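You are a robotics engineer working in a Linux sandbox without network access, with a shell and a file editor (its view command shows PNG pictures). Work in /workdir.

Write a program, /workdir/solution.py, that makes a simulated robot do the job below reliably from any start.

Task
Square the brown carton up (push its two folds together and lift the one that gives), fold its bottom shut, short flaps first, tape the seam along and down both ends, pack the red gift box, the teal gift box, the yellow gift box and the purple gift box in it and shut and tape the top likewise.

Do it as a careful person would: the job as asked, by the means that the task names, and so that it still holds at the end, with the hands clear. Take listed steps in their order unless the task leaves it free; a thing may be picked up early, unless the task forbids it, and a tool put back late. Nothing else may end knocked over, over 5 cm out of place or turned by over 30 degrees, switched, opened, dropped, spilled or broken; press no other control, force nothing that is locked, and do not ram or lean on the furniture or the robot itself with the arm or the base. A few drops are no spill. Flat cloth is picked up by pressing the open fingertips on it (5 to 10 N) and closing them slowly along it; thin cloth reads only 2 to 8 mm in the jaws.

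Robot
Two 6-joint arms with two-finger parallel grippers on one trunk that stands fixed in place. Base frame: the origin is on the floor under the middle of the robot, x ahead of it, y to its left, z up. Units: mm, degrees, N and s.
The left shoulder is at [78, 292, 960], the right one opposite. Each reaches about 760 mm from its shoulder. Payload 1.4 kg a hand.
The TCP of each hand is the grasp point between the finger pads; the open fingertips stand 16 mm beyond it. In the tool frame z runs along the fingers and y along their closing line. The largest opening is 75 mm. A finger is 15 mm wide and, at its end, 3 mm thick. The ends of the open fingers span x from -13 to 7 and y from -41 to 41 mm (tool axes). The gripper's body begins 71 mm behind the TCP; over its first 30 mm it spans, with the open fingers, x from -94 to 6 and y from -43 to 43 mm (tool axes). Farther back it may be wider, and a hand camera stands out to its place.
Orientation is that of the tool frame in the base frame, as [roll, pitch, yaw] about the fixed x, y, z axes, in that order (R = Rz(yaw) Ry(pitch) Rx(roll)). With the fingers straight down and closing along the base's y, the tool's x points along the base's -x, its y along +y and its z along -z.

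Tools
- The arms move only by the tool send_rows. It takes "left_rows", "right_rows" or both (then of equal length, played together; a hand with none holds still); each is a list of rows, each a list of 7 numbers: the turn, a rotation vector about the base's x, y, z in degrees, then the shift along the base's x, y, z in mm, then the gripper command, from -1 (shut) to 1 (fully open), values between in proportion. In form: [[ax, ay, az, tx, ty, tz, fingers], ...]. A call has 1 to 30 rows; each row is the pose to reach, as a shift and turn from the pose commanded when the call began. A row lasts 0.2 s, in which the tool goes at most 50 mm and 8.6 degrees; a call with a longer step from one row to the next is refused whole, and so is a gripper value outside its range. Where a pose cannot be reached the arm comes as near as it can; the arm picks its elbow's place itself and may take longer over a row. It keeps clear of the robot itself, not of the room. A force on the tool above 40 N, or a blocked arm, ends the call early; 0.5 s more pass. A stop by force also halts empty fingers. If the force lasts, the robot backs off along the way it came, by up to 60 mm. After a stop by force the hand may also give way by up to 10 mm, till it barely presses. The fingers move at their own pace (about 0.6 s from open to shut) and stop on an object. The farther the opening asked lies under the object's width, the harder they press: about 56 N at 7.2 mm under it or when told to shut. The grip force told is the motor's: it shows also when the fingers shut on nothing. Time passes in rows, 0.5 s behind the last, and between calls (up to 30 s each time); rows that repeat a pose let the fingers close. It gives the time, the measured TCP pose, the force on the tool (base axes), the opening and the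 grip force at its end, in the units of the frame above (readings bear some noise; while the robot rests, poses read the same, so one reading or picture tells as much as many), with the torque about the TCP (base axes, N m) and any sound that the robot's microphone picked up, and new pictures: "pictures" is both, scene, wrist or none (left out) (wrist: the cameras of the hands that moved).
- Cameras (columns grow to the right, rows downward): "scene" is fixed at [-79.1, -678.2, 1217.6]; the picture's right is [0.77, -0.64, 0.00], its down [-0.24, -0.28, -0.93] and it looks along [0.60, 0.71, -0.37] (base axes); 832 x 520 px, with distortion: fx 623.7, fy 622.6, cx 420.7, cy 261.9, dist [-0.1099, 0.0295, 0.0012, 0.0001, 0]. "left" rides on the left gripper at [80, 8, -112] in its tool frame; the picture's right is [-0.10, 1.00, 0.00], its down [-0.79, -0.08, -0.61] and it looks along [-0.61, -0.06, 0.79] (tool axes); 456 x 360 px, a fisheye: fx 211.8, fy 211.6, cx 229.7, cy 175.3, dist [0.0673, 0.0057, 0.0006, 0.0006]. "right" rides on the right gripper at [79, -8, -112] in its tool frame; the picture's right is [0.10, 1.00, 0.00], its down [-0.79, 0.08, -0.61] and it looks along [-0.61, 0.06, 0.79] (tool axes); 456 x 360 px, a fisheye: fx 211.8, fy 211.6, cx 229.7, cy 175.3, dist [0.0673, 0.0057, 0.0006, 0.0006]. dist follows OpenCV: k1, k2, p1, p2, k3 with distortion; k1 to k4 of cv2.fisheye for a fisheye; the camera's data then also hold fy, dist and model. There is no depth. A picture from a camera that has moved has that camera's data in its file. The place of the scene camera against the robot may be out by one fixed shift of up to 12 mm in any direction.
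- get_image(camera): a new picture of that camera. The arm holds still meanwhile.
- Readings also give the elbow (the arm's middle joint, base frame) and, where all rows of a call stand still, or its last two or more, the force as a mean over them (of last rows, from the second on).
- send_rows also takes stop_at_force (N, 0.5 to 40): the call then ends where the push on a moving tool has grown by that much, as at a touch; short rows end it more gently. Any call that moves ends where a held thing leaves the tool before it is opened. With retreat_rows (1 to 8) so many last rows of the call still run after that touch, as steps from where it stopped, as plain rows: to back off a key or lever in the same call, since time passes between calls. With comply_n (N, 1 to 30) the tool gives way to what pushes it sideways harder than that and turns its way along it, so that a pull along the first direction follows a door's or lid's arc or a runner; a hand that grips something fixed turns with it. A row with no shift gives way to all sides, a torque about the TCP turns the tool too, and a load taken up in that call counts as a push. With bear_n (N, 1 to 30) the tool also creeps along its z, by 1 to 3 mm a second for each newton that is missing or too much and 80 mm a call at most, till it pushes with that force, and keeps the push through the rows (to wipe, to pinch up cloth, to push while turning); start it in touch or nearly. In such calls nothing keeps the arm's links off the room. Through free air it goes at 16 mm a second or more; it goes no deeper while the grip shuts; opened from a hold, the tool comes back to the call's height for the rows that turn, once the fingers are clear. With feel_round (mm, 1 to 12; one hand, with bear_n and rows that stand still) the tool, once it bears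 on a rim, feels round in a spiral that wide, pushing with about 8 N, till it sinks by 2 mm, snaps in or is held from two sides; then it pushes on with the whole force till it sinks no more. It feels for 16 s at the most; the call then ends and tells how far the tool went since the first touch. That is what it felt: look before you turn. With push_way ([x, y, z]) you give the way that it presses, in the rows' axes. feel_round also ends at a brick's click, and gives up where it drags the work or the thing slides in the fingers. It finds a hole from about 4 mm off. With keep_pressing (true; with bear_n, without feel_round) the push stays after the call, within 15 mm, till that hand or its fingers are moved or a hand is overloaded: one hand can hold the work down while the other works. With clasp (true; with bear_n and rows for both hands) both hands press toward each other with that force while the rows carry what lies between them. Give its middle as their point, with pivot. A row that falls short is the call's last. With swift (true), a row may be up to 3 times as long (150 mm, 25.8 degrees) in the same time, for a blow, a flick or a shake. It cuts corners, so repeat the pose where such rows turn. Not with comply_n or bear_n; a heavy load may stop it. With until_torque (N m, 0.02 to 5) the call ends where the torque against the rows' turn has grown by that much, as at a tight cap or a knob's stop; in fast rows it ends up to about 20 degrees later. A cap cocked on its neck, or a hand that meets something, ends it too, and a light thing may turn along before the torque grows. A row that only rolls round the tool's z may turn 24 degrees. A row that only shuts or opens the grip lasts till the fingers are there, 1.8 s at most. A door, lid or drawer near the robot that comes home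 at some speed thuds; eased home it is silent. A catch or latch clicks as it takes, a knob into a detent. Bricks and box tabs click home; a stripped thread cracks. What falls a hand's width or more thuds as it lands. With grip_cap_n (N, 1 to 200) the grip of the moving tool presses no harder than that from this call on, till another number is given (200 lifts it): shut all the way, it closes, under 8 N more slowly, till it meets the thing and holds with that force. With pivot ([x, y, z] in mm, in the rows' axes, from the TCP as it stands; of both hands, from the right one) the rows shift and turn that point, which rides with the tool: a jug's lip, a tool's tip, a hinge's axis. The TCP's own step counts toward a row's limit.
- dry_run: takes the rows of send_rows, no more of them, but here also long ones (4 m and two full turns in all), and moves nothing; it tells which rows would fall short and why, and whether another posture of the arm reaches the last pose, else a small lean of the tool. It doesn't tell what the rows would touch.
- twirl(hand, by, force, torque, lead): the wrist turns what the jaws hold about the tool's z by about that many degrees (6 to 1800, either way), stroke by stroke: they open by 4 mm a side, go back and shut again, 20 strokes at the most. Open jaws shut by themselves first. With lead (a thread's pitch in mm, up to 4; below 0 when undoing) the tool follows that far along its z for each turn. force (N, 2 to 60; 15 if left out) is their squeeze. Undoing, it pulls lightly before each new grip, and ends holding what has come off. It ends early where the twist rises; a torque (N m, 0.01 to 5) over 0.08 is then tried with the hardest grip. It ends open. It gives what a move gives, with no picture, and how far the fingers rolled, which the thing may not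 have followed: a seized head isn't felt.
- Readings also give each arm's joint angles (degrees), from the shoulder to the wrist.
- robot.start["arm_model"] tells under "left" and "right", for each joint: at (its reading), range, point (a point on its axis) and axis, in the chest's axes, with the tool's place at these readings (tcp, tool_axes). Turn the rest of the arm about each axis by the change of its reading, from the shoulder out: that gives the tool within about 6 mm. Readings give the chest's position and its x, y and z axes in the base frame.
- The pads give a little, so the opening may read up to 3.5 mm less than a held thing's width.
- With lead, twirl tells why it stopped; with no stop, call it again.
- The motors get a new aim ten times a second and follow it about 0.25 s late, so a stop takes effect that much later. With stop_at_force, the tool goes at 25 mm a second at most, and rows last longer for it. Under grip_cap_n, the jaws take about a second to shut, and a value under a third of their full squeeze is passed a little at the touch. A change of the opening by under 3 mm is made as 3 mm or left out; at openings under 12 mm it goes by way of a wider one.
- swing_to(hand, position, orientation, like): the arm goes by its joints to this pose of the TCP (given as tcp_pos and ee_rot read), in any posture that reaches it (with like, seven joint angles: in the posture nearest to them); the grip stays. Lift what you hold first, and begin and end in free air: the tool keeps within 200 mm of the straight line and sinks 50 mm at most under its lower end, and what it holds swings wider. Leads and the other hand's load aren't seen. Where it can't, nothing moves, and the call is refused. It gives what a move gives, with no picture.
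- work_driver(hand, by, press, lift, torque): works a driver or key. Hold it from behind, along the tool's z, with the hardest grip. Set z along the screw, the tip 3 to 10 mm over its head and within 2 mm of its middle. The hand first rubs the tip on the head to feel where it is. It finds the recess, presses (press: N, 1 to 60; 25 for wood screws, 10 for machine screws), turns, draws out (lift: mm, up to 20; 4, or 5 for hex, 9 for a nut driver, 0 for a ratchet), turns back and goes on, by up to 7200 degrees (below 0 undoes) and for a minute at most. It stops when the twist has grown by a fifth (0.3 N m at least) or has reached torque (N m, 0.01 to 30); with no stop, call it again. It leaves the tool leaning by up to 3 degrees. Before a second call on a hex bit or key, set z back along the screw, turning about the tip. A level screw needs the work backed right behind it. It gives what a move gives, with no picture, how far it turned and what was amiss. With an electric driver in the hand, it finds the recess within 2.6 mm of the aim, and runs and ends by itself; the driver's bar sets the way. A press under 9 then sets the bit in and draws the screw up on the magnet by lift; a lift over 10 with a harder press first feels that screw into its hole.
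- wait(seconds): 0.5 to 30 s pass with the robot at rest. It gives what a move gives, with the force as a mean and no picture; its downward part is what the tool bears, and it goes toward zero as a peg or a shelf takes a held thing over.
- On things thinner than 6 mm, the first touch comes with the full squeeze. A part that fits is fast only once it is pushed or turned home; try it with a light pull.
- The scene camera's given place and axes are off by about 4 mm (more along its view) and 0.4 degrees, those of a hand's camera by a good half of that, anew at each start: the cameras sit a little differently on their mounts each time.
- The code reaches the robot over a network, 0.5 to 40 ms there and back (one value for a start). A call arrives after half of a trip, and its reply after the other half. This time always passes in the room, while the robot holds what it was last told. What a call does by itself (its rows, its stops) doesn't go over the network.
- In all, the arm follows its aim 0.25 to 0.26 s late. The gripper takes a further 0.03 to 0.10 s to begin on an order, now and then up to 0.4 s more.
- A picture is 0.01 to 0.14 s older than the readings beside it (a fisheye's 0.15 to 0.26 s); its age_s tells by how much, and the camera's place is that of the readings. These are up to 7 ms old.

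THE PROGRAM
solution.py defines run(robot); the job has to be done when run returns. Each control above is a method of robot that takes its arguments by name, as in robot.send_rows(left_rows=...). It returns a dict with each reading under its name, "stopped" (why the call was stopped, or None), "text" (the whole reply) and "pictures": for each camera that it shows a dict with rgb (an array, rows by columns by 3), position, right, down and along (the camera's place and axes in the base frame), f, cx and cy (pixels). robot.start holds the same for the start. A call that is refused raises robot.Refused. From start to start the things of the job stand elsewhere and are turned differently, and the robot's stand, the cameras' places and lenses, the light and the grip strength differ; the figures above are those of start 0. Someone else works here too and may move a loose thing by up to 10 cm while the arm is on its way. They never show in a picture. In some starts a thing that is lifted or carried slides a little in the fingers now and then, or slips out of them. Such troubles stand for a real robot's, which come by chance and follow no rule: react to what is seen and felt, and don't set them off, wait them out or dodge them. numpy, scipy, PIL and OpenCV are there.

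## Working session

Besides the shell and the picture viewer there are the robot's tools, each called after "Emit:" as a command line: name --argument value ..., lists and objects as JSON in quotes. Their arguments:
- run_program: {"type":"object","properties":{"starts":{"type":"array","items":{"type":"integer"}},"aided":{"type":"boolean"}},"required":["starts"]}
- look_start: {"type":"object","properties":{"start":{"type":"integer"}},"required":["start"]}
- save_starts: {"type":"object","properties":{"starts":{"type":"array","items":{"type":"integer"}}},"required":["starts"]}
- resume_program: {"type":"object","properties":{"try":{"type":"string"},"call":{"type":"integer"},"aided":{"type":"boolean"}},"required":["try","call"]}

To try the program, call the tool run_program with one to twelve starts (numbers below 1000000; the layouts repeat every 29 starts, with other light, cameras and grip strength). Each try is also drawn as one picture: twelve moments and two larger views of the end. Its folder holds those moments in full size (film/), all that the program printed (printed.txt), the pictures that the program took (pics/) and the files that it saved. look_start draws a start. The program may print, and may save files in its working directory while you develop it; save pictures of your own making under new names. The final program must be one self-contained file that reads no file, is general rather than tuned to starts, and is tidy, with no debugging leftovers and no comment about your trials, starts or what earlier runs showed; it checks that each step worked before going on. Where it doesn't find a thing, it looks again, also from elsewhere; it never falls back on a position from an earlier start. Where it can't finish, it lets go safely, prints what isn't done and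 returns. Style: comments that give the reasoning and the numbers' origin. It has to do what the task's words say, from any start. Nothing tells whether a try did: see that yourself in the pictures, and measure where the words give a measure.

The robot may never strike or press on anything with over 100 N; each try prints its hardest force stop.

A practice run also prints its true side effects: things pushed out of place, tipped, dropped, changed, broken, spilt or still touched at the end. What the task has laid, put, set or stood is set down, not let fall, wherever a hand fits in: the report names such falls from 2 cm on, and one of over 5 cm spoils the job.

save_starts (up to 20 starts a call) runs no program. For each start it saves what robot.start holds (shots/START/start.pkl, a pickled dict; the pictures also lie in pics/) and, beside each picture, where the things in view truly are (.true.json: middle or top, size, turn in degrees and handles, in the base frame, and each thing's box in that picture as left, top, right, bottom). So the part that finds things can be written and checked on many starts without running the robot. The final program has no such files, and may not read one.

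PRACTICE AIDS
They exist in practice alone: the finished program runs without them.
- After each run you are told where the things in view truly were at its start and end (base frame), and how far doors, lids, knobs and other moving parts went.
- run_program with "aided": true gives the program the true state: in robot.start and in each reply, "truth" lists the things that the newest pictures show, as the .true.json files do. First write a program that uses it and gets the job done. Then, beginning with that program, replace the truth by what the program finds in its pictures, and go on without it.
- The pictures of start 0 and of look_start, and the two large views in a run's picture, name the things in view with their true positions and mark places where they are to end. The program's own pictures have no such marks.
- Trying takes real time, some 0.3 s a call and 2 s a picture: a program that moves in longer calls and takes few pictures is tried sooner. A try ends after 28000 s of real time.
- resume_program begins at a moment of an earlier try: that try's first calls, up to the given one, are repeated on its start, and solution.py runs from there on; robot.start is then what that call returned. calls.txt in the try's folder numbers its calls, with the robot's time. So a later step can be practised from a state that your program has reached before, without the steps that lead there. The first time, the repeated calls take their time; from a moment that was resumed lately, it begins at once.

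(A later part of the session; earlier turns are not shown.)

```bash
cd /workdir; sed -n 120,340p src/a_geometry.py
```

```text
SIDE = {"left": -1, "right": 1}
OTHER = {"left": "right", "right": "left"}
LOW = np.array([-148, -88, 20, -88, 2, -118.0])  # the elbow is straight at 14
HIGH = np.array([173, 118, 175, 88, 178, 118.0])
UPPER_ARM, FOREARM, WRIST = np.array([0, 0, 264.0]), np.array([-60, 0, 245.0]), np.array([0.25, 0, 74.26])
HAND = np.array([44, 0, 166.0])  # from the last joint to the TCP
TIP = np.array([0, 0, 16.0])
DOWN = np.diag([-1.0, 1, -1])
ALOFT = 2000

# The motors are springs (N m per radian: their torque over their lag). Behind the motors, unseen by
# the readings, the gears give way (degrees per N m) and have play (degrees), as the cameras show.
STIFFNESS = np.array([80, 80, 80, 10, 10, 10.0])
GIVE = np.array([0.057, 0.057, 0.057, 0.4, 0.4, 0.4])
PLAY = np.array([0, 0, 0, 0.13, 0.16, 0])


@lru_cache
def hand_balls(h, opening):
    """The hand as balls (x, y, z, radius) in the tool frame, fingertips first.

    The fingers are wedges with a hollow -x side that thicken from 3 to 25 mm; then come the
    gripper's plate, its motor, and the camera on its bracket."""
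    balls = []
    for z, back, thick in ((13, -6, 3), (4, -12, 4), (-6, -19, 7), (-16, -27, 10), (-29, -37, 16), (-42, -50, 22), (-57, -78, 25)):
        r = max(thick / 2, 3)
        across = np.linspace(back, 6 - r, int((6 - r - back) / max(1.3 * r, 7)) + 1 + (z < 10))
        balls += [(x, s * (opening + thick) / 2, z, r) for x in across for s in (-1, 1)]
    balls += [(x, y, -78, 11) for x in (-84, -64, -44, -24, -4) for y in (-34, 0, 34)] + [(-82, 0, -96, 14)]
    balls += [(-44, 0, z, 31) for z in (-108, -137, -166)]
    balls += [(5, 0, -130, 12), (30, 0, -135, 12), (55, 0, -135, 12), (86, -8 * SIDE[h], -120, 20)]
    return np.array(balls, float)


TIPS, FINGERS = 12, len(hand_balls("left", 0)) - 23  # balls of the last 25 mm, and of the whole fingers


def clearance(balls, blocks, enough=60.0):
    """Least distance of each set of balls from the blocks, up to `enough`."""
    flat = balls.reshape(-1, 4).T.astype(np.float32)
    least = np.full(flat.shape[1], enough, np.float32)
    for block in blocks:
        close = np.flatnonzero(flat[2] - flat[3] < block.top + enough)
        least[close] = np.minimum(least[close], block.distance(flat[:3, close]) - flat[3, close])
    return least.reshape(balls.shape[:-1]).min(-1).astype(float)


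def dots(points):
    """Points as balls of no size."""
    return np.concatenate([points, np.zeros(points.shape[:-1] + (1,))], -1)


def floor_room(points, blocks):
    """Least distance of each set of points on the table from the blocks, of which even a thin board counts as a wall."""
    return clearance(dots(points), [Block(b.centre, b.axes, 2 * b.half + 200 * (b.axes[2, 2] > 0.99) * Z) for b in blocks])


def gap(a, b):
    """Least distance between two bodies; the thin fingertips are left out."""
    if a.ndim > b.ndim and a.size > 40000:  # in parts, to save memory
        return np.concatenate([gap(part, b) for part in np.array_split(a, 2)])
    a, b = (v[..., v.reshape(-1, *v.shape[-2:])[0, :, 3] >= 5, :] for v in (a, b))
    a, b = ((v - [400, 0, 950, 0]).astype(np.float32) for v in (a, b))
    square = a[..., :3] @ np.swapaxes(-2 * b[..., :3], -1, -2)
    square += (a[..., :, None, :3] ** 2).sum(-1) + 1
    square += (b[..., None, :, :3] ** 2).sum(-1)
    return ((np.sqrt(square) - a[..., :, None, 3]).min(-2) - b[..., 3]).min(-1).astype(float)


def spread_orientations():
    """Tool orientations 5 degrees apart in direction (down to slightly up) and 12 in roll."""
    k = np.arange(900) + 0.5
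    z, a = k / 720 - 1, k * 137.508
    directions = np.c_[np.sqrt(1 - z * z) * cosd(a), np.sqrt(1 - z * z) * sind(a), z]
    return np.concatenate([frame(d, np.array([-1, 0, -1.01])) @ yawed(np.arange(0, 360, 12)) for d in directions])


ORIENTATIONS = spread_orientations()
JITTER = turn(np.random.default_rng(0).normal(0, 3.5, (200, 3)) * (np.arange(200) > 0)[:, None])

# A place on a planned path: where the tool point is, how the hand has turned since the path's
# start, the blocks to keep clear of there (all of the hand, and all but its fingers), and its push.
Stop = namedtuple("Stop", "at turn blocks near opening force", defaults=(np.eye(3), (), (), 0, ZERO))
Choice = namedtuple("Choice", "R cost room balls variant")


class Arm:
    """An arm's kinematics. `mounting` is its shoulder's shift, and its tilt about x and y."""

    def __init__(self, hand, tilt=0.0):
        self.hand, self.side = hand, SIDE[hand]
        self.mounting = Guess([0, 0, 0, 0, tilt], [4, 4, 5, 0.5, 0.6])
        self.offset = Guess(np.zeros(6), [0.8, 0.8, 0.8, 3.5, 1.5, 3.5])  # true joint angles minus readings

    def shoulder(self):
        """Its place and axes. A shift makes up for the wrist's offset: the TCP is never read far wrong."""
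        *shift, roll, pitch = self.mounting.value
        return np.array([60 + 4.4 * self.offset.value[3], -300.0 * self.side, 960]) + shift, about(0, roll) @ about(1, pitch)

    def chain(self, q):
        """For joint angles (..., 6): points on the joints, their axes, the TCP and its orientation."""
        s, (origin, tilt) = self.side, self.shoulder()
        base = tilt @ yawed(s * q[..., 0])
        upper, fore, wrist = (base @ about(1, q[..., 1:k].sum(-1)) for k in (2, 3, 4))
        R = wrist @ about(0, s * (q[..., 4] - 90)) @ yawed(s * q[..., 5])
        links = [0 * base[..., 0], 20.26 * base[..., 0], upper @ UPPER_ARM, fore @ FOREARM, wrist @ WRIST, 0 * base[..., 0]]
        points = origin + np.cumsum(np.stack(links, -2), -2)
        axes = np.stack([s * base[..., 2]] + [base[..., 1]] * 3 + [s * wrist[..., 0], s * R[..., 2]], -2)
        return points, axes, points[..., 5, :] + R @ HAND, R

    def forward(self, q):
        return self.chain(q)[2:]

    def inverse(self, p, R):
        """Joint angles for TCP poses, and how far they stay from the limits (below 0: out of reach)."""
        s, (origin, tilt) = self.side, self.shoulder()
        c = (p - R @ HAND - origin) @ tilt
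        swing = np.degrees(np.arctan2(c[..., 1], c[..., 0]))
        M = yawed(-swing) @ tilt.T @ R
        pitch = wrap(np.degrees(np.arctan2(M[..., 0, 2], M[..., 2, 2])) - 110) + 110
        w = about(1, pitch) @ WRIST
        out, up = np.hypot(c[..., 0], c[..., 1]) - 20.26 - w[..., 0], c[..., 2] - w[..., 2]
        a, b, d = norm(UPPER_ARM), norm(FOREARM), np.hypot(out, up)
        bend = np.arccos(np.clip((d * d - a * a - b * b) / (2 * a * b), -1, 1))
        lift = np.degrees(np.arctan2(out, up) - np.arctan2(b * np.sin(bend), a + b * np.cos(bend)))
        elbow = np.degrees(bend + np.arctan2(-FOREARM[0], FOREARM[2]))
        lean = -np.degrees(np.arcsin(np.clip(M[..., 1, 2], -1, 1)))
        roll = np.degrees(np.arctan2(M[..., 1, 0], M[..., 1, 1]))
        q = np.stack([s * swing, lift, elbow, pitch - lift - elbow, 90 + s * lean, s * roll], -1)
        read = q - self.offset.value
        return q, np.minimum(np.minimum(read - LOW, HIGH - read).min(-1), (a + b - d) / 2)

    def jacobian(self, q, point):
        """Motion of a tool point (m) and turn of the tool per radian of each joint, one joint a row."""
        points, axes, p, R = self.chain(q)
        return np.concatenate([np.cross(axes, (p + R @ point)[..., None, :] - points) / 1000, axes], -1)

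    def lag(self, q, point, force):
        """How far the joints have to aim ahead for a tool point to push with this force."""
        return np.degrees(self.jacobian(q, point)[..., :3] @ force / STIFFNESS)

    def beyond(self, q, torque=0):
        """How far the joints stand beyond their readings while the motors add this torque."""
        points, axes, p, R = self.chain(q)
        weights = ((2, (points[1] + points[2]) / 2, 11.8), (3, (points[2] + points[3]) / 2, 9.8), (5, points[4], 4.9), (6, p + R @ [-35, 0, -110], 7.8))
        load = sum(np.cross(axes, points - centre)[:, 2] * weight / 1000 * (np.arange(6) < k) for k, centre, weight in weights) - torque
        return self.offset.value + GIVE * load + PLAY * np.tanh(load / 0.03)

    def balls(self, q, opening=0, held=()):
        """Hand, held thing and arm as balls (..., n, 4) in the base frame."""
        points, axes, p, R = self.chain(q)
        hand = np.vstack([hand_balls(self.hand, opening), *held])
        _, root, elbow, wrist, last, _ = np.moveaxis(points, -2, 0)
        motor = self.side * axes[..., 4, :]
        housing = elbow + 0.09 * (wrist - elbow) + 0.175 * np.cross(wrist - elbow, axes[..., 1, :])  # the forearm sets out from beside the elbow
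        arm = [last - 72 * motor, last - 40 * motor, (last + wrist) / 2]
        arm += [between(wrist, housing, f) for f in np.arange(6) / 5] + [between(elbow, root, f) for f in (0, 0.25, 0.5)]
        centres = np.concatenate([p[..., None, :] + hand[:, :3] @ np.swapaxes(R, -1, -2), np.stack(arm, -2)], -2)
        radii = np.r_[hand[:, 3], 35, 33, 46, 52, 39, 39, 39, 39, 80, 62, 38, 38]  # the room that dry_run asks for between the arms
        return np.concatenate([centres, np.broadcast_to(radii[:, None], centres.shape[:-1] + (1,))], -1)

    def body(self, q, opening=0, held=(), lag=0):
        """The balls twice: where they are, and where the robot, which keeps its arms apart, aims them.

        The second set is put ALOFT, where it can meet only the other arm's."""
        believed = TOLD[self.hand].balls(q - self.offset.value + lag, opening)
        return np.concatenate([self.balls(q, opening, held), believed + [0, 0, ALOFT, 0]], -2)

    def rank(self, stops, prefer, among=ORIENTATIONS, point=TIP, opening=0, want=12, other=None, keep=800):
        """Orientations for a path, best first: liked by prefer, well in reach and clear of things."""
        cost = prefer(among)
        among, cost = among[cost < cost.min() + 200], cost[cost < cost.min() + 200]
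        solved = [self.inverse(s.at - s.turn @ among @ point, s.turn @ among) for s in stops]
        margin = np.min([m for _, m in solved], 0)
        cost = cost + shortfall(margin, 16) / 15 + 5 * shortfall(margin, 7)
        best = np.argsort(cost)[:keep]
        balls = np.stack([self.body(q[best], s.opening or opening, (), self.lag(q[best], point, s.force)) for s, (q, _) in zip(stops, solved)], 1)
        room = np.min([np.minimum(clearance(balls[:, k, TIPS:], s.blocks), clearance(balls[:, k, FINGERS:], s.near))
                       for k, s in enumerate(stops)], 0)
        if other is not None:
            room = np.minimum(room, gap(balls, other).min(1) - 12)
        cost = cost[best] + shortfall(room, want) / 8
        order = np.argsort(cost)
        if WHY[0]: why(self, stops, among[best][order][0], point, opening, cost[order[0]])  # DEV
        return Choice(among[best][order], cost[order], np.minimum(room, margin[best] - 4)[order], balls[order], np.zeros(len(order)))

    def choose(self, stops, prefer, **options):
        """The best orientation, sought more finely, and its room."""
        rough = self.rank(stops, prefer, **options)
        fine = self.rank(stops, prefer, **dict(options, among=JITTER @ rough.R[0]))
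        note('choose', self.hand, fine.cost[0], fine.room[0], fine.R[0].T[[0, 2]].round(2).tolist())  # DEV
        return fine.R[0], fine.room[0]


TOLD = {h: Arm(h) for h in SIDE}  # the arms as the robot itself reckons them


def merged(rankings):
    """One ranking from {variant of the path: its ranking}."""
    fields = [np.concatenate(f) for f in zip(*(r._replace(variant=r.variant + v) for v, r in rankings.items()))]
    order = np.argsort(fields[1])
    return Choice(*(f[order] for f in fields))


def choose_both(left, right, want=28):
    """From two rankings over paths played together, the best pair that keeps the arms apart."""
    best, tried = (np.inf,), []
    for j, cost in enumerate(right.cost):
        count = np.searchsorted(left.cost, min(best[0] - cost, left.cost[0] + 60))
        if not count or len(tried) == 25:
            break
        if all(right.variant[j] != right.variant[k] or norm(rotvec(right.R[j] @ right.R[k].T)) > 11 for k in tried):
            tried.append(j)
            apart = gap(left.balls[:count], right.balls[j]).min(1)
            total = left.cost[:count] + cost + shortfall(apart, want) / 8
            best = min(best, (total.min(), total.argmin(), j, apart[total.argmin()]))
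    _, i, j, apart = best
    note('both', best, left.room[i], right.room[j], left.variant[i], right.variant[j], left.R[i].T[[0, 2]].round(2).tolist(), right.R[j].T[[0, 2]].round(2).tolist())  # DEV
    if min(left.room[i], right.room[j], apart - 12) < -3:
        raise Trouble("the two hands find no room to work together")
    return {"left": left.R[i], "right": right.R[j]}, {"left": left.variant[i], "right": right.variant[j]}
```

```bash
cd /workdir; cat src/d_vision.py; cat dev/t31.py dev/lk.py
```

```text
# ---------------------------------------------------------------- pictures

# Colours, with the grey table as white: ranges of the hue (degrees in the plane of log R/G and
# log B/G), of the distance from grey in that plane, and of the brightness over the table's.
COLOURS = {"brown": ((-72, -42), (0.26, 1.5), (0.1, 3)), "tape": ((-72, -48), (0.75, 2.5), (0.1, 3)),
           "red": ((-32, 8), (0.4, 9), (0.1, 3)), "teal": ((155, 205), (0.5, 9), (0.1, 3)),
           "yellow": ((-92, -72), (0.95, 9), (0.2, 3)), "purple": ((32, 80), (0.5, 9), (0.1, 3)),
           "white": ((-200, 300), (-1, 0.14), (1.13, 3)), "grey": ((-200, 300), (-1, 0.11), (0.55, 1.2))}


def within(value, low, high, soft):
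    return np.clip(np.minimum(value - low, high - value) / soft + 0.5, 0, 1)


def sample(image, uv):
    """The image at pixel places (..., 2); 0 outside it."""
    values = cv2.remap(image, uv.reshape(len(uv), -1, 2).astype(np.float32), None, cv2.INTER_LINEAR)
    return values.reshape(uv.shape[:-1] + image.shape[2:])


def to_pixels(lens, P):
    """Pixel places of points in the camera's frame."""
    k, r = lens["dist"], np.hypot(P[..., 0], P[..., 1]) + 1e-9
    if lens["model"] == "fisheye":
        t = np.minimum(np.arctan2(r, P[..., 2]), 1.7)
        t2 = t * t
        xy = P[..., :2] * (t * (1 + t2 * (k[0] + t2 * (k[1] + t2 * (k[2] + t2 * k[3])))) / r)[..., None]
    else:
        depth = np.maximum(P[..., 2], r / 1.5)  # the polynomial holds only inside the picture
        x, y, r2 = P[..., 0] / depth, P[..., 1] / depth, (r / depth) ** 2
        grow = 1 + r2 * (k[0] + r2 * (k[1] + r2 * k[4])) + 2 * (k[2] * y + k[3] * x)
        xy = np.stack([x * grow + k[3] * r2, y * grow + k[2] * r2], -1)
    return xy * [lens["f"], lens["fy"]] + [lens["cx"], lens["cy"]]


def coarse_rays(lens):
    """The ray of every fourth pixel."""
    rows, columns = lens["rgb"].shape[:2]
    uv = np.stack(np.meshgrid(np.arange(1.5, columns, 4), np.arange(1.5, rows, 4)), -1)
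    w = np.zeros_like(uv)
    for _ in range(12):  # w: the ray's direction round the axis, times its angle from it
        t = norm(w)[..., None]
        rays = np.concatenate([w * np.sinc(t / np.pi), np.cos(t)], -1)
        w += 0.7 * (uv - to_pixels(lens, rays)) / lens["f"]
    return rays


def told_pose(picture):
    axes = np.array([picture["right"], picture["down"], picture["along"]]).T
    return np.array(picture["position"], float), Rotation.from_matrix(axes).as_matrix()


TABLE_SPOTS = np.array([(x, y, TABLE) for x in range(450, 800, 12) for y in range(-600, 380, 12)])


class Camera:
    """A camera that is fixed, or rides on an arm. `error` is its turn and shift on its mount."""

    def __init__(self, picture, arm=None, tool=(ZERO, np.eye(3))):
        position, axes = told_pose(picture)
        self.position, self.axes = (position - tool[0]) @ tool[1], tool[1].T @ axes
        self.arm, self.rays, self.table = arm, coarse_rays(picture), None
        self.error = Guess(np.zeros(6), np.repeat([0.25, 2] if arm else [0.4, 6], 3))

    def guesses(self):
        return [self.error] + ([self.arm.mounting, self.arm.offset] if self.arm else [])


class View:
    """A picture, and where its camera truly was.

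    `joints` are the arm's angles without their offsets, and `balls` the robot's body. `stray` is
    the turn and shift of the hand that the arm's model leaves unexplained."""

    def __init__(self, camera, picture, joints, balls):
        self.camera, self.lens, self.joints, self.colours = camera, picture, joints, {}
        self.stray = Guess(np.zeros(6), np.repeat([0.2, 1.5] if camera.arm else [0, 0], 3))
        self.aim()
        self.mask(balls)
        self.balance()

    def aim(self):
        camera, stray, error = self.camera, self.stray.value, self.camera.error.value
        p, R = camera.arm.forward(self.joints + camera.arm.offset.value) if camera.arm else (ZERO, np.eye(3))
        self.tcp, R = p + stray[3:], turn(stray[:3]) @ R
        self.position, self.axes = self.tcp + R @ (camera.position + error[3:]), R @ camera.axes @ turn(error[:3])

    def slopes(self, guess):
        """The camera's turn (radians) and shift per unit of each of the guess's numbers."""
        position, axes, rows = self.position, self.axes, []
        for step in 0.1 * np.eye(len(guess.value)):
            guess.value += step
            self.aim()
            guess.value -= step
            rows.append(np.r_[np.radians(rotvec(self.axes @ axes.T)), self.position - position] / 0.1)
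        self.aim()
        return np.array(rows)

    def project(self, P):
        return to_pixels(self.lens, (P - self.position) @ self.axes)

    def mask(self, balls):
        """Marks as usable what the robot doesn't hide."""
        rays, offsets = self.camera.rays, (balls[:, :3] - self.position) @ self.axes
        apart = norm(offsets) > balls[:, 3] + 12  # all but the camera's own
        offsets, radii = offsets[apart], balls[apart, 3]
        hidden = (rays @ unit(offsets).T > np.sqrt(1 - (radii / norm(offsets)) ** 2)).any(-1) | (rays[..., 2] < cosd(60))
        free = cv2.erode((~hidden).astype(np.float32), np.ones((3, 3)))
        self.usable = cv2.resize(free, self.lens["rgb"].shape[1::-1])

    def balance(self):
        """Takes out the colour cast, which a camera's first picture of the table shows."""
        image = cv2.GaussianBlur(self.lens["rgb"].astype(np.float32), (0, 0), 0.7)
        if self.camera.table is None:
            uv = self.project(TABLE_SPOTS)
            seen = sample(image, uv)
            pale = (sample(self.usable, uv) > 0.5) & (np.ptp(seen, axis=1) < 0.3 * seen.mean(1)) & (seen.mean(1) > 60)
            self.camera.table = np.median(seen[pale] if pale.sum() > 30 else image.reshape(-1, 3), 0)
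        self.image = image / self.camera.table
        red, green, blue = np.log(np.moveaxis(self.image, -1, 0) + 0.05)
        self.hue = wrap(np.degrees(np.arctan2(blue - green, red - green)) - 60) + 60
        self.chroma, self.brightness = np.hypot(red - green, blue - green), self.image.mean(-1)
        self.glare = np.clip((image.max(-1) - 242) / 10, 0, 1)  # overexposure pales a colour and shifts its hue

    def colour(self, name):
        """How well each pixel has this colour, from 0 to 1."""
        if name not in self.colours:
            (first, last), (palest, deepest), brightness = COLOURS[name]
            self.colours[name] = (within(self.hue, first - 25 * self.glare, last + 10 * self.glare, 6) * within(self.brightness, *brightness, 0.08)
                                  * within(self.chroma, palest * (1 - 0.7 * self.glare), deepest, 0.08))
        return self.colours[name]

    def contrast(self, name, inside, outside):
        """By how much the points inside have this colour more than those outside, summed over the last axis."""
        a, b = self.project(inside), self.project(outside)
        return ((sample(self.colour(name), a) - sample(self.colour(name), b)) * sample(self.usable, a) * sample(self.usable, b)).sum(-1)


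def hits(origin, rays, blocks):
    """How far each ray goes until it meets one of the blocks."""
    nearest = np.full(len(rays), np.inf)
    for block in blocks:
        start, step = (origin - block.centre) @ block.axes, 1 / (rays @ block.axes + 1e-12)
        middle, half = -start * step, block.half * np.abs(step)
        enter, leave = (middle - half).max(1), (middle + half).min(1)
        nearest = np.minimum(nearest, np.where((enter < leave) & (leave > 0), enter, np.inf))
    return nearest


def outline(view, blocks, others):
    """Points on the blocks' silhouette that the others leave in view: their block, place in it, and outward normal."""
    index, local, direction = [], [], []
    for k, block in enumerate(blocks):
        eye = (view.position - block.centre) @ block.axes
        for i, j, m in ((0, 1, 2), (1, 2, 0), (2, 0, 1)):
            count = int(min(block.half[i] / 4, 12 + block.half[i] / 20))
            for a, b in ((1, 1), (1, -1), (-1, 1), (-1, -1)):
                if count and (a * eye[j] > block.half[j]) != (b * eye[m] > block.half[m]):  # one face shows, the other doesn't
                    points = np.empty((count, 3))
                    points[:, i], points[:, j], points[:, m] = (2 * np.arange(count) + 1) / count - 1, a, b
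                    index += [k] * count
                    local.append(points)
                    direction += [block.axes[:, i]] * count
    index, local = np.array(index), np.vstack(local)
    rays = placed(blocks, index, local) - view.position
    normals = unit(np.cross(rays, direction))
    normals *= np.sign((normals * (placed(blocks, index, local) - placed(blocks, index, 0 * local))).sum(1))[:, None]
    pixel = normals / view.lens["f"]
    keep = np.ones(len(index), bool)
    for out in (0.3, 3):
        keep &= np.isinf(hits(view.position, unit(rays) + out * pixel, blocks))
    keep &= np.isfinite(hits(view.position, unit(rays) - 3 * pixel, blocks))
    for out in (-3, 3):
        keep &= hits(view.position, unit(rays) + out * pixel, others) > norm(rays) - 12
    return index[keep], local[keep], np.array(direction)[keep], normals[keep]


def placed(blocks, index, local):
    centres, axes = np.array([b.centre for b in blocks]), np.array([b.axes * b.half for b in blocks])
    return centres[index] + np.einsum("nij,nj->ni", axes[index], local)


Edges = namedtuple("Edges", "view thing index local found normal sought")


def find_edges(view, thing, blocks, others, reach):
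    """Seeks the thing's outline within `reach` pixels of where its blocks are."""
    index, local, direction, outward = outline(view, blocks, others)
    if not len(index):
        return None
    points = placed(blocks, index, local)
    uv = view.project(points)
    normal = unit(view.project(points + direction) - uv)[:, ::-1] * [1, -1]
    normal *= np.sign((normal * (view.project(points + outward) - uv)).sum(1))[:, None]
    steps = np.arange(-reach - 3, reach + 3.1, 0.5)
    line = uv[:, None] + normal[:, None] * steps[:, None]
    rgb, colour, usable = (sample(image, line) for image in (view.image, view.colour(thing.colour), view.usable))
    contrast = norm(rgb[:, 8:-4] - rgb[:, 4:-8]) / (0.4 + rgb[:, 6:-6].mean(-1))
    strength = contrast * np.maximum(colour[:, :-12], colour[:, 2:-10]) * (1 - 0.6 * colour[:, 12:]) * usable[:, :-12] * usable[:, 12:]
    rows, k = np.arange(len(uv)), (strength * np.exp(-0.5 * (steps[6:-6] / reach) ** 2))[:, 1:-1].argmax(1) + 1
    for _ in range(2):  # up to the contrast's own peak
        k = np.clip(k + np.argmax([contrast[rows, k + d] for d in (-1, 0, 1)], 0) - 1, 1, contrast.shape[1] - 2)
    before, peak, after = (contrast[rows, k + d] for d in (-1, 0, 1))
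    offset = steps[k + 6] + 0.25 * (after - before) / np.maximum(2 * peak - before - after, 1e-6)
    sought = usable[:, len(steps) // 2 - 5:len(steps) // 2 + 6].min(1) > 0.5
    good = sought & (strength[rows, k] > 0.04) & (peak >= np.maximum(before, after))
    return Edges(view, thing, index[good], local[good], (uv + normal * offset[:, None])[good], normal[good], sought.sum())


class Thing:
    """Something to be fitted to pictures: shape(*pose) gives its blocks; a pose starts with x, y and yaw."""

    def __init__(self, shape, colour, pose, spread=(15, 15, 10)):
        self.shape, self.colour, self.pose = shape, colour, Guess(pose, spread)
        self.sought = self.seen = self.fit = 0  # points of the outline in view, those found, and their share

    def blocks(self):
        return self.shape(*self.pose.value)

    def found(self):
        return self.fit > 0.4 and self.seen > 12


def rim(view, blocks, count=60):
    """At most so many points of the silhouette, and their outward normals."""
    index, local, _, normals = outline(view, blocks, ())
    some = np.unique(np.linspace(0, len(index), count, endpoint=False).astype(int))[:len(index)]
    return placed(blocks, index[some], local[some]), normals[some]


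def search(views, thing, span, turns, step):
    """Puts the thing where its colour ends best along its outline, within `span` (x, y) of where it is."""
    x, y, yaw, *rest = thing.pose.value
    shifts = np.array([(a, b, 0) for a in np.arange(-span[0], span[0] + 1, step) for b in np.arange(-span[1], span[1] + 1, step)], np.float32)
    scores = np.zeros((len(turns), len(shifts)))
    for score, by in zip(scores, turns):
        blocks = thing.shape(x, y, yaw + by, *rest)
        for view in views:
            points, normals = rim(view, blocks, 40)
            if len(points):
                score += view.contrast(thing.colour, *(shifts[:, None] + np.float32(points + side * step * normals) for side in (-0.8, 0.8)))
    i, j = np.unravel_index(scores.argmax(), scores.shape)
    thing.pose.value[:3] = thing.pose.mean[:3] = x + shifts[j, 0], y + shifts[j, 1], yaw + turns[i]
    note('search', thing.colour, thing.pose.value[:3], scores.max() / len(views))  # DEV


def align(view, things, doubt):
    """Finds, by random tries, the stray that makes a picture from an uncalibrated hand match the things."""
    rng, best = np.random.default_rng(0), np.zeros(6)
    rims = [(t.colour, *rim(view, t.blocks(), 100)) for t in things]
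    for depth, share in ((14, 1), (8, 0.4), (4, 0.2)):
        tries = best + rng.normal(0, doubt * share * np.repeat([3.5, 8], 3), (2000, 6))
        moved = lambda P: (P - view.tcp - tries[:, None, 3:]) @ turn(tries[:, :3]) + view.tcp
        score = sum(view.contrast(colour, moved(P - depth * n), moved(P + depth * n)) for colour, P, n in rims)
        best = tries[np.argmax(score - (tries ** 2 @ np.repeat([0.04, 0.01], 3)))]
    view.stray.value += best
    view.aim()


def refine(views, things, free, others=(), reaches=(10, 6, 3, 3)):
    """Fits the things' outlines to the pictures by changing the guesses in `free`, in robust Gauss-Newton steps."""
    ends = np.cumsum([0] + [len(g.value) for g in free])
    columns = {g: slice(a, b) for g, a, b in zip(free, ends, ends[1:])}
    spread = np.concatenate([[], *(g.spread for g in free)])

    def misses(e, P):
        return ((e.view.project(P) - e.found) * e.normal).sum(1)

    for reach in reaches:
        blocks = {t: t.blocks() for t in things}
        moved = {t: [t.shape(*(t.pose.value + step)) for step in 0.1 * np.eye(len(t.pose.value))] for t in things if t.pose in columns}
        edges, miss, slopes = [], [np.zeros(0)], [np.zeros((0, ends[-1]))]
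        for view in views:
            twists = {g: view.slopes(g) for g in (view.stray, *view.camera.guesses()) if g in columns}
            for t in things:
                e = find_edges(view, t, blocks[t], [*others, *(b for u in things if u is not t for b in blocks[u])], reach)
                if e is None:
                    continue
                P = placed(blocks[t], e.index, e.local)
                gradient = np.array([misses(e, P + a / 2) - misses(e, P - a / 2) for a in np.eye(3)]).T
                rows = np.zeros((len(P), ends[-1]))
                if t in moved:
                    rows[:, columns[t.pose]] = np.array([((placed(b, e.index, e.local) - P) * gradient).sum(1) for b in moved[t]]).T / 0.1
                for g, twist in twists.items():
                    rows[:, columns[g]] = -np.c_[np.cross(P - view.position, gradient), gradient] @ twist.T
                edges, miss, slopes = edges + [e], miss + [misses(e, P)], slopes + [rows * spread]
        miss, slopes, step = np.concatenate(miss), np.vstack(slopes), np.zeros(ends[-1])
        drift = np.concatenate([[], *(g.value - g.mean for g in free)]) / np.maximum(spread, 1e-9)
        for scale in np.geomspace(reach / 2, max(reach / 8, 0.6), 8):
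            # Neighbouring points err together, so each counts as if it were a pixel and a half off.
            weighted = slopes.T / (1 + ((miss + slopes @ step) / scale) ** 2) / 1.5 ** 2
            step = -np.linalg.solve(weighted @ slopes + np.eye(len(step)), weighted @ miss + drift)
        for g in free:
            g.value += (step * spread)[columns[g]]
        for view in views:
            view.aim()
    for t in things:
        mine, blocks = [e for e in edges if e.thing is t], t.blocks()
        t.seen = sum((np.abs(misses(e, placed(blocks, e.index, e.local))) < 1.5).sum() for e in mine)
        t.sought = sum(e.sought for e in mine)
        t.fit = t.seen / max(t.sought, 1)
    LAST[:] = views, things, edges, np.median(np.abs(miss + slopes @ step)) if len(miss) else 9  # DEV
from fake import *
import glob,re
def states(run,s):
    "kept states by tag"
    txt=open(f'/workdir/runs/{run}_start{s}/say.txt').read(); out=[]
    for m in re.finditer(r'=== KEPT (\w+) at call (\d+)',txt): out.append((m.group(1),int(m.group(2))))
    return out
IDX={}
for f in sorted(glob.glob('/workdir/dev/st/*'),key=os.path.getmtime)[-260:]:
    a,e,j,c,T,m=pickle.load(open(f,'rb')); IDX.setdefault((c,tuple(np.round(m['left'][0],1))),f)
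def state_at(job,run,s,call):
    m=pickle.load(open(f'/workdir/runs/{run}_start{s}/state.pkl','rb'))[5]; load_state(job,IDX[call,tuple(np.round(m['left'][0],1))])
if __name__=='__main__':
  job,r=make(4,verbose=True)
  for s in (176,178,179,181,182,183,184,187,188,190,193,194):
    P=re.findall(r'^press (\S+) (\S+) (\S+) \[\[(.*?)\] \[(.*?)\]\]',open(f'/workdir/runs/097_start{s}/say.txt').read(),re.M)
    for (tag,c),p in zip([k for k in states('097',s) if k[0] in('long2','toplong')],P):
        state_at(job,'097',s,c); A=job.arms; A.relax(); A.nudge=dict.fromkeys(SIDE,ZERO); b=job.box; U=b.U
        g,G=WORKING_GRIP; A.held['right']=Held(22,np.c_[(GUN_BALLS[:,:3]-g)@G,GUN_BALLS[:,3]],(GUN_CENTRE-g)@G,GUN_WEIGHT)
        R=b.axes@frame(np.array(p[4].split(),float),np.array(p[3].split(),float)); w=Way(b.point(float(p[2]),58,6),R,0,-15*Z); lean=job.far_lean()
        W=[job.gun(5,ON_TOP,12,-U-7*Z),job.gun(-35,ON_TOP,26,-U-7*Z),job.gun(-65,ON_TOP,40,-U-7*Z),job.gun(-90,ON_TOP,lean-4,-U-7*Z),job.gun(-ON_WALL-10,-10,lean,-Z),job.gun(-ON_WALL,-14,lean,6*U-Z),job.gun(-ON_WALL,-50,lean,6*U-Z),job.gun(-ON_WALL-8,-50,24,3*U)]
        ql=A.solve('left',w)[0]; cl=A.command('left',w); out=[]
        for x in W:
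            qr=A.solve('right',x)[0]; cr=A.command('right',x); T=lambda h,q,o:TOLD[h].balls(q,o)
            out.append(I([gap(A['left'].balls(ql,0),A['right'].balls(qr,22)),gap(T('left',ql-A['left'].offset.value,0),T('right',qr-A['right'].offset.value,22)),gap(T('left',cl,0),T('right',cr,22))]))
        print(s,tag,p[1],I(b.centre[:2]),round(b.yaw),lean,*out)
"lk.py: helpers to replay looks offline"
from fake import *
import glob,io
from sv import CAM
def takes(run,s): return {int(f.split('take')[-1][:-4]):f for f in glob.glob(f'/workdir/runs/{run}_start{s}/take*.pkl')}
def eyes_at(run,s,calls):
    "Eyes as they were at the last of these calls, and the views"
    F_=takes(run,s); T=[pickle.load(open(F_[c],'rb')) for c in calls]; job,r=make(0); A=job.arms
    a,e,j,_,_,m=pickle.load(open(f'/workdir/runs/{run}_start{s}/state.pkl','rb'))
    for h in SIDE: A[h].offset.value[:],A[h].mounting.value[:]=m[h]
    E=Eyes.__new__(Eyes); E.__dict__.update(dec(e,A)); E.__dict__.update(dec(T[0][6],A)); E.arms=A; TRUTH.clear(); TRUTH.update(T[-1][4])
    return E,[View(E.cameras[t[0]],*t[1:4]) for t in T],dec(T[0][5])
def show(V,things,k=3,size=110,name='/workdir/dev/z.png',cols=4,others=()):
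    ims=[]
    for t in things:
      for v in V:
        b=t.blocks(); c=v.project(np.mean([x.centre for x in b],0)[None])[0]; im=np.clip(v.image*165*(.6+.4*v.usable[...,None]),0,255).astype(np.uint8)
        M=np.array([[k,0,(size/2-c[0])*k],[0,k,(size/2-c[1])*k]]); im=cv2.warpAffine(im,M,(size*k,size*k),flags=cv2.INTER_CUBIC)
        e=find_edges(v,t,b,others,3); i,l,_,_=outline(v,b,others); P=lambda u:tuple((u@M[:,:2].T+M[:,2]).round().astype(int))
        if len(i):
            for u in v.project(placed(b,i,l)): cv2.circle(im,P(u),1,(255,0,255),-1)
            for u in e.found: cv2.circle(im,P(u),1,(0,255,0),-1)
        ims.append(im)
    while len(ims)%cols: ims.append(ims[0]*0)
    cv2.imwrite(name,np.vstack([np.hstack(ims[j:j+cols]) for j in range(0,len(ims),cols)])[...,::-1])
    return ims
def true_place(name):
    T=TRUTH['red tape gun' if name=='gun' else name+' gift box']; p=np.array(T['centre'],float)+(name=='gun')*yawed(T['yaw'])@[36.5,7.5,0]; return Place(np.array([*p[:2],ON_BOARD]),T['yaw'])
```

```bash
cd /workdir; cat dev/t33.py; cat dev/t36.py; for r in 097 099; do for d in runs/${r}_start*; do echo -n "$d: "; grep -E '^(press|slid)' $d/say.txt | cut -c1-70 | tr '\n' '|'; echo; done; done; ls dev/st | wc -l
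```

```text
from t31 import *
import io
job,r=make(4,verbose=True)
def who(a,b):
    d=norm(a[:,None,:3]-b[None,:,:3])-a[:,None,3]-b[None,:,3]; i,j=np.unravel_index(d.argmin(),d.shape); return f'{d[i,j]:.0f}'
for s in (178,183,184,193,176,188):
    for (tag,c) in [k for k in states('097',s) if k[0] in('long2','toplong')]:
        job,r=make(4); lib._out=o=io.StringIO(); state_at(job,'097',s,c); A=job.arms
        for h in SIDE:
            r.p[h]=TOLD[h].forward(A.sent[h]); r.r[h+'_tcp_pos']=list(r.p[h][0]); r.r[h+'_ee_rot']=list(Rotation.from_matrix(r.p[h][1]).as_euler('xyz',degrees=True))
        A.reply=r.r; job.eyes.rng=np.random.default_rng(0); job.eyes.noise=np.zeros(3)
        job.take_gun(); job.tape_on(); U=job.box.U; cl=A.sent['left']; g=job.gun(-ON_WALL-10,-10,job.far_lean(),-Z); cr=A.command('right',g)
        print(s,tag,who(TOLD['left'].balls(cl,0),TOLD['right'].balls(cr,22)),who(TOLD['left'].balls(cl,0),TOLD['right'].balls(cr,22,[A.held['right'].balls])),*[l for l in o.getvalue().split('\n') if l.startswith(('press','slide'))])
job,r=make(4,verbose=True); load_state(job,'/workdir/runs/097_start178/state.pkl'); A=job.arms
for h in SIDE:
    r.p[h]=TOLD[h].forward(A.sent[h]); r.r[h+'_tcp_pos']=list(r.p[h][0]); r.r[h+'_ee_rot']=list(Rotation.from_matrix(r.p[h][1]).as_euler('xyz',degrees=True))
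A.reply=r.r; job.eyes.rng=np.random.default_rng(0); job.eyes.noise=np.zeros(3); job.take_gun()
from t31 import *
for s,tag0 in ((178,'long2'),(183,'toplong'),(184,'toplong'),(193,'toplong'),(188,'toplong'),(176,'long2')):
    for (tag,c) in [k for k in states('097',s) if k[0]==tag0]:
        job,r=make(4); state_at(job,'097',s,c); A=job.arms; A.relax(); A.nudge=dict.fromkeys(SIDE,ZERO); b=job.box; U=b.U; gun=job.gun; A.opening['right']=22
        g,G=WORKING_GRIP; A.held['right']=Held(22,np.c_[(GUN_BALLS[:,:3]-g)@G,GUN_BALLS[:,3]],(GUN_CENTRE-g)@G,GUN_WEIGHT); lean=job.far_lean(); out=[]
        along=[(5,ON_TOP,12),(-35,ON_TOP,26),(-65,ON_TOP,40),(-90,ON_TOP,lean-4)]; down=[(-ON_WALL-10,0,lean),(-ON_WALL,-48,lean),(-ON_WALL-8,-48,28),(-ON_WALL-25,-45,40),(-ON_WALL-40,-30,45)]
        P=A.along('right',[gun(*w) for w in along+down])
        for us,want,keep,w in (((-78,),22,1200,300),((-78,),22,3000,300),((-88,),22,1200,300),((-88,),22,3000,300),((-88,),28,3000,300),((-88,),28,3000,100)):
            stops=lambda u:[Stop(b.point(u,58,a),blocks=job.around(),near=[b.hull()],force=-push*Z) for a,push in ((6,13),(45,0))]
            k=merged({u:A['left'].rank(stops(u),lambda G:(angle(G[...,2],-Z)-40)**2/w,other=P,want=want,keep=keep) for u in us}); bb=k.balls[0,0]
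            W=Way(b.point(k.variant[0],58,6),k.R[0],0,-15*Z); q=A.solve('left',W)[0]; lag=A['left'].lag(q,TIP,W.force); f=15*norm(A.command('left',W)-A.command('left',W._replace(force=ZERO)))/norm(lag)
            out.append(f'{gap(bb[bb[:,2]>ALOFT],P):.0f}/{gap(bb[bb[:,2]<ALOFT],P):.0f} p{angle(k.R[0][:,2],-Z):.0f} F{f:.1f}')
        print(s,*out,sep=' | ')
runs/097_start176: slid -0.9|press 5.1 16.0 -78.0 [[-0.75 -0.23 -0.62] [0.65 -0.46 -0.61]]|slid -0.5|slid -0.6|press 7.8 14.4 -78.0 [[-0.73 -0.46 -0.51] [0.68 -0.4 -0.61]]|slid -0.1|
runs/097_start178: slid -0.3|press 30.5 6.7 -78.0 [[-0.63 -0.09 -0.77] [0.73 -0.43 -0.54]]|
runs/097_start179: slid -3.0|press 4.9 16.1 -78.0 [[-0.76 -0.4 -0.51] [0.65 -0.45 -0.61]]|slid 2.4|slid -3.1|press 3.8 16.9 -78.0 [[-0.73 -0.46 -0.51] [0.68 -0.4 -0.61]]|slid 1.7|
runs/097_start181: slid -2.9|press 4.7 16.2 -78.0 [[-0.76 -0.4 -0.51] [0.65 -0.46 -0.61]]|slid 2.5|slid -2.8|press 0.8 20.0 -78.0 [[-0.67 -0.07 -0.74] [0.67 -0.48 -0.56]]|slid 3.6|
runs/097_start182: slid -1.9|press 2.9 17.6 -78.0 [[-0.76 -0.4 -0.51] [0.65 -0.45 -0.61]]|slid 2.1|slid -1.3|press 5.3 15.8 -78.0 [[-0.73 -0.46 -0.51] [0.68 -0.4 -0.61]]|slid 2.7|
runs/097_start183: slid -2.6|press 7.6 14.4 -78.0 [[-0.75 -0.42 -0.51] [0.66 -0.44 -0.61]]|slid 4.7|slid -3.3|press 18.5 10.0 -78.0 [[-0.74 -0.06 -0.67] [0.61 -0.46 -0.64]]|slid 4.8|
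runs/097_start184: slid -1.3|press 11.3 12.7 -78.0 [[-0.7 -0.05 -0.71] [0.65 -0.45 -0.61]]|slid 2.4|slid -2.3|press 10.4 13.3 -78.0 [[-0.67 -0.09 -0.74] [0.68 -0.46 -0.56]]|slid 2.8|
runs/097_start187: slid -1.9|press 5.3 16.0 -78.0 [[-0.67 -0.02 -0.74] [0.64 -0.52 -0.56]]|slid 5.1|slid -2.7|press 3.4 18.1 -78.0 [[-0.67 -0.46 -0.58] [0.74 -0.46 -0.49]]|slid 4.6|
runs/097_start188: slid -0.4|press 4.2 16.6 -78.0 [[-0.76 -0.4 -0.51] [0.65 -0.45 -0.61]]|slid 2.7|slid -1.2|press 3.1 17.8 -78.0 [[-0.72 -0.25 -0.65] [0.67 -0.48 -0.56]]|slid 4.1|
runs/097_start190: slid -1.2|press 5.7 15.6 -78.0 [[-0.75 -0.22 -0.62] [0.65 -0.46 -0.61]]|slid -0.8|slid -2.7|press 9.1 13.7 -78.0 [[-0.73 -0.45 -0.51] [0.68 -0.41 -0.61]]|slid -1.3|
runs/097_start193: slid -1.7|press 4.4 16.4 -78.0 [[-0.76 -0.41 -0.51] [0.65 -0.45 -0.61]]|slid 2.6|slid -2.9|press 18.1 10.1 -78.0 [[-0.74 -0.05 -0.67] [0.61 -0.47 -0.64]]|slid 2.5|
runs/097_start194: slid -0.8|press 0.5 22.0 -78.0 [[-0.75 -0.22 -0.62] [0.64 -0.46 -0.61]]|slid -2.0|slid -1.2|press 4.1 16.9 -78.0 [[-0.67 -0.07 -0.74] [0.67 -0.48 -0.56]]|slid 2.9|
runs/099_start206: slide [-226.   33.   -6.] [ 0.  0. -1.] 13.2|slid 0.2|press 3.1 20.5 [[-0.66 -0.22 -0.72] [0.68 -0.59 -0.44]]|slid 0.9|slid 1.0|press 0.9 11.7 [[0.32 -0.51 0.8] [0.54 -0.6 -0.59]]|slid 2.1|slid 1.2|press 0.2 15.5 [[0.38 -0.59 0.71] [0.34 -0.63 -0.7]]|slid 0.5|slid 0.4|press 1.8 21.3 [[-0.64 -0.04 -0.76] [0.65 -0.56 -0.52]]|slid 2.1|slide [-226.   33.   -6.] [ 0.  0. -1.] 14.2|
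runs/099_start207: slide [-226.   33.   -6.] [ 0.5  0.  -0.8] 17.2|slid -0.0|press 5.2 18.1 [[-0.53 -0.1 -0.84] [0.75 -0.51 -0.41]]|slid 0.9|
runs/099_start214: slide [-226.   33.   -6.] [ 0.5  0.  -0.8] 14.9|slid -2.2|press 2.7 18.6 [[-0.67 -0.04 -0.74] [0.65 -0.51 -0.56]]|slid 3.8|slid -2.7|press 2.3 18.1 [[-0.64 -0.04 -0.76] [0.65 -0.56 -0.52]]|slid 3.3|slide [-226.   33.   -6.] [ 0.5  0.  -0.8] 12.5|
runs/099_start215: slide [-226.   33.   -6.] [ 0.1  0.  -1. ] 14.5|slid -1.0|press 0.7 13.6 [[0.13 -0.64 0.76] [0.43 -0.65 -0.62]]|slid -1.4|slid -1.0|press 1.0 11.1 [[-0.72 0.01 -0.7] [0.57 -0.57 -0.59]]|slid -0.4|slide [-226.   33.   -6.] [ 0.1  0.  -1. ] 14.5|
runs/099_start218: slide [-226.   33.   -6.] [ 0.5  0.  -0.8] 12.2|slid -0.5|press 0.7 21.8 [[0.12 -0.64 0.76] [0.43 -0.65 -0.62]]|slid -1.1|slid -0.4|press 2.5 13.5 [[-0.62 -0 -0.79] [0.61 -0.64 -0.47]]|slid -0.8|slide [-226.   33.   -6.] [ 0.5  0.  -0.8] 13.7|
runs/099_start224: slide [-226.   33.   -6.] [ 0.4  0.  -0.9] 16.7|slid -2.9|press 2.6 11.0 [[0.31 -0.51 0.8] [0.53 -0.61 -0.59]]|slid 0.8|slid -2.7|press 0.6 10.9 [[0.38 -0.56 0.74] [0.45 -0.59 -0.67]]|slid 2.2|slid -2.4|press 0.9 11.6 [[0.38 -0.55 0.74] [0.45 -0.59 -0.67]]|slid 2.0|slid -2.6|press 3.6 19.5 [[-0.66 -0.21 -0.72] [0.67 -0.6 -0.44]]|slid 2.9|slid -3.4|press 1.2 21.8 [[-0.72 -0.26 -0.65] [0.68 -0.47 -0.56]]|slid 0.3|slide [-226.   33.   -6.] [ 0.5  0.  -0.8] 15.4|
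runs/099_start225: slide [-226.   33.   -6.] [ 0.4  0.  -0.9] 17.5|slid 1.8|press 2.0 20.6 [[-0.65 -0.01 -0.76] [0.62 -0.59 -0.52]]|slid -3.3|slid 1.6|press 1.7 11.4 [[0.36 -0.48 0.8] [0.59 -0.55 -0.59]]|slid -0.1|slide [-226.   33.   -6.] [ 0.4  0.  -0.9] 16.6|
runs/099_start226: slide [-226.   33.   -6.] [ 0.5  0.  -0.8] 17.1|slid 0.6|press 1.8 19.9 [[-0.77 -0.52 -0.38] [0.64 -0.53 -0.56]]|slid -0.3|
runs/099_start227: slide [-226.   33.   -6.] [ 0.  0. -1.] 18.6|slid -1.9|press 0.2 22.0 [[-0.82 -0.37 -0.43] [0.56 -0.46 -0.69]]|slid 2.6|slid -0.7|press 0.4 14.4 [[0.29 -0.58 0.76] [0.31 -0.69 -0.65]]|slid 2.7|slid -2.7|press 2.8 18.3 [[-0.67 -0.46 -0.58] [0.74 -0.46 -0.49]]|slid 4.8|slide [-226.   33.   -6.] [ 0.  0. -1.] 12.7|
runs/099_start228: slide [-226.   33.   -6.] [ 0.4  0.  -0.9] 15.8|slid -92.4|
runs/099_start229: slide [-226.   33.   -6.] [ 0.5  0.  -0.8] 14.8|slid -0.9|press 4.8 18.1 [[-0.66 -0.21 -0.72] [0.68 -0.59 -0.44]]|slid -0.1|slid -1.5|press 1.8 21.6 [[-0.64 -0.05 -0.76] [0.66 -0.54 -0.52]]|slid 0.1|slide [-226.   33.   -6.] [ 0.5  0.  -0.8] 14.8|
runs/099_start231: slide [-226.   33.   -6.] [ 0.  0. -1.] 20.0|slid -0.2|press 1.5 20.5 [[-0.67 -0.03 -0.74] [0.64 -0.52 -0.56]]|slid 1.3|slid -1.6|press 2.5 20.3 [[-0.67 -0.46 -0.58] [0.74 -0.47 -0.49]]|slid 2.1|slide [-226.   33.   -6.] [ 0.  0. -1.] 16.7|
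1325
```

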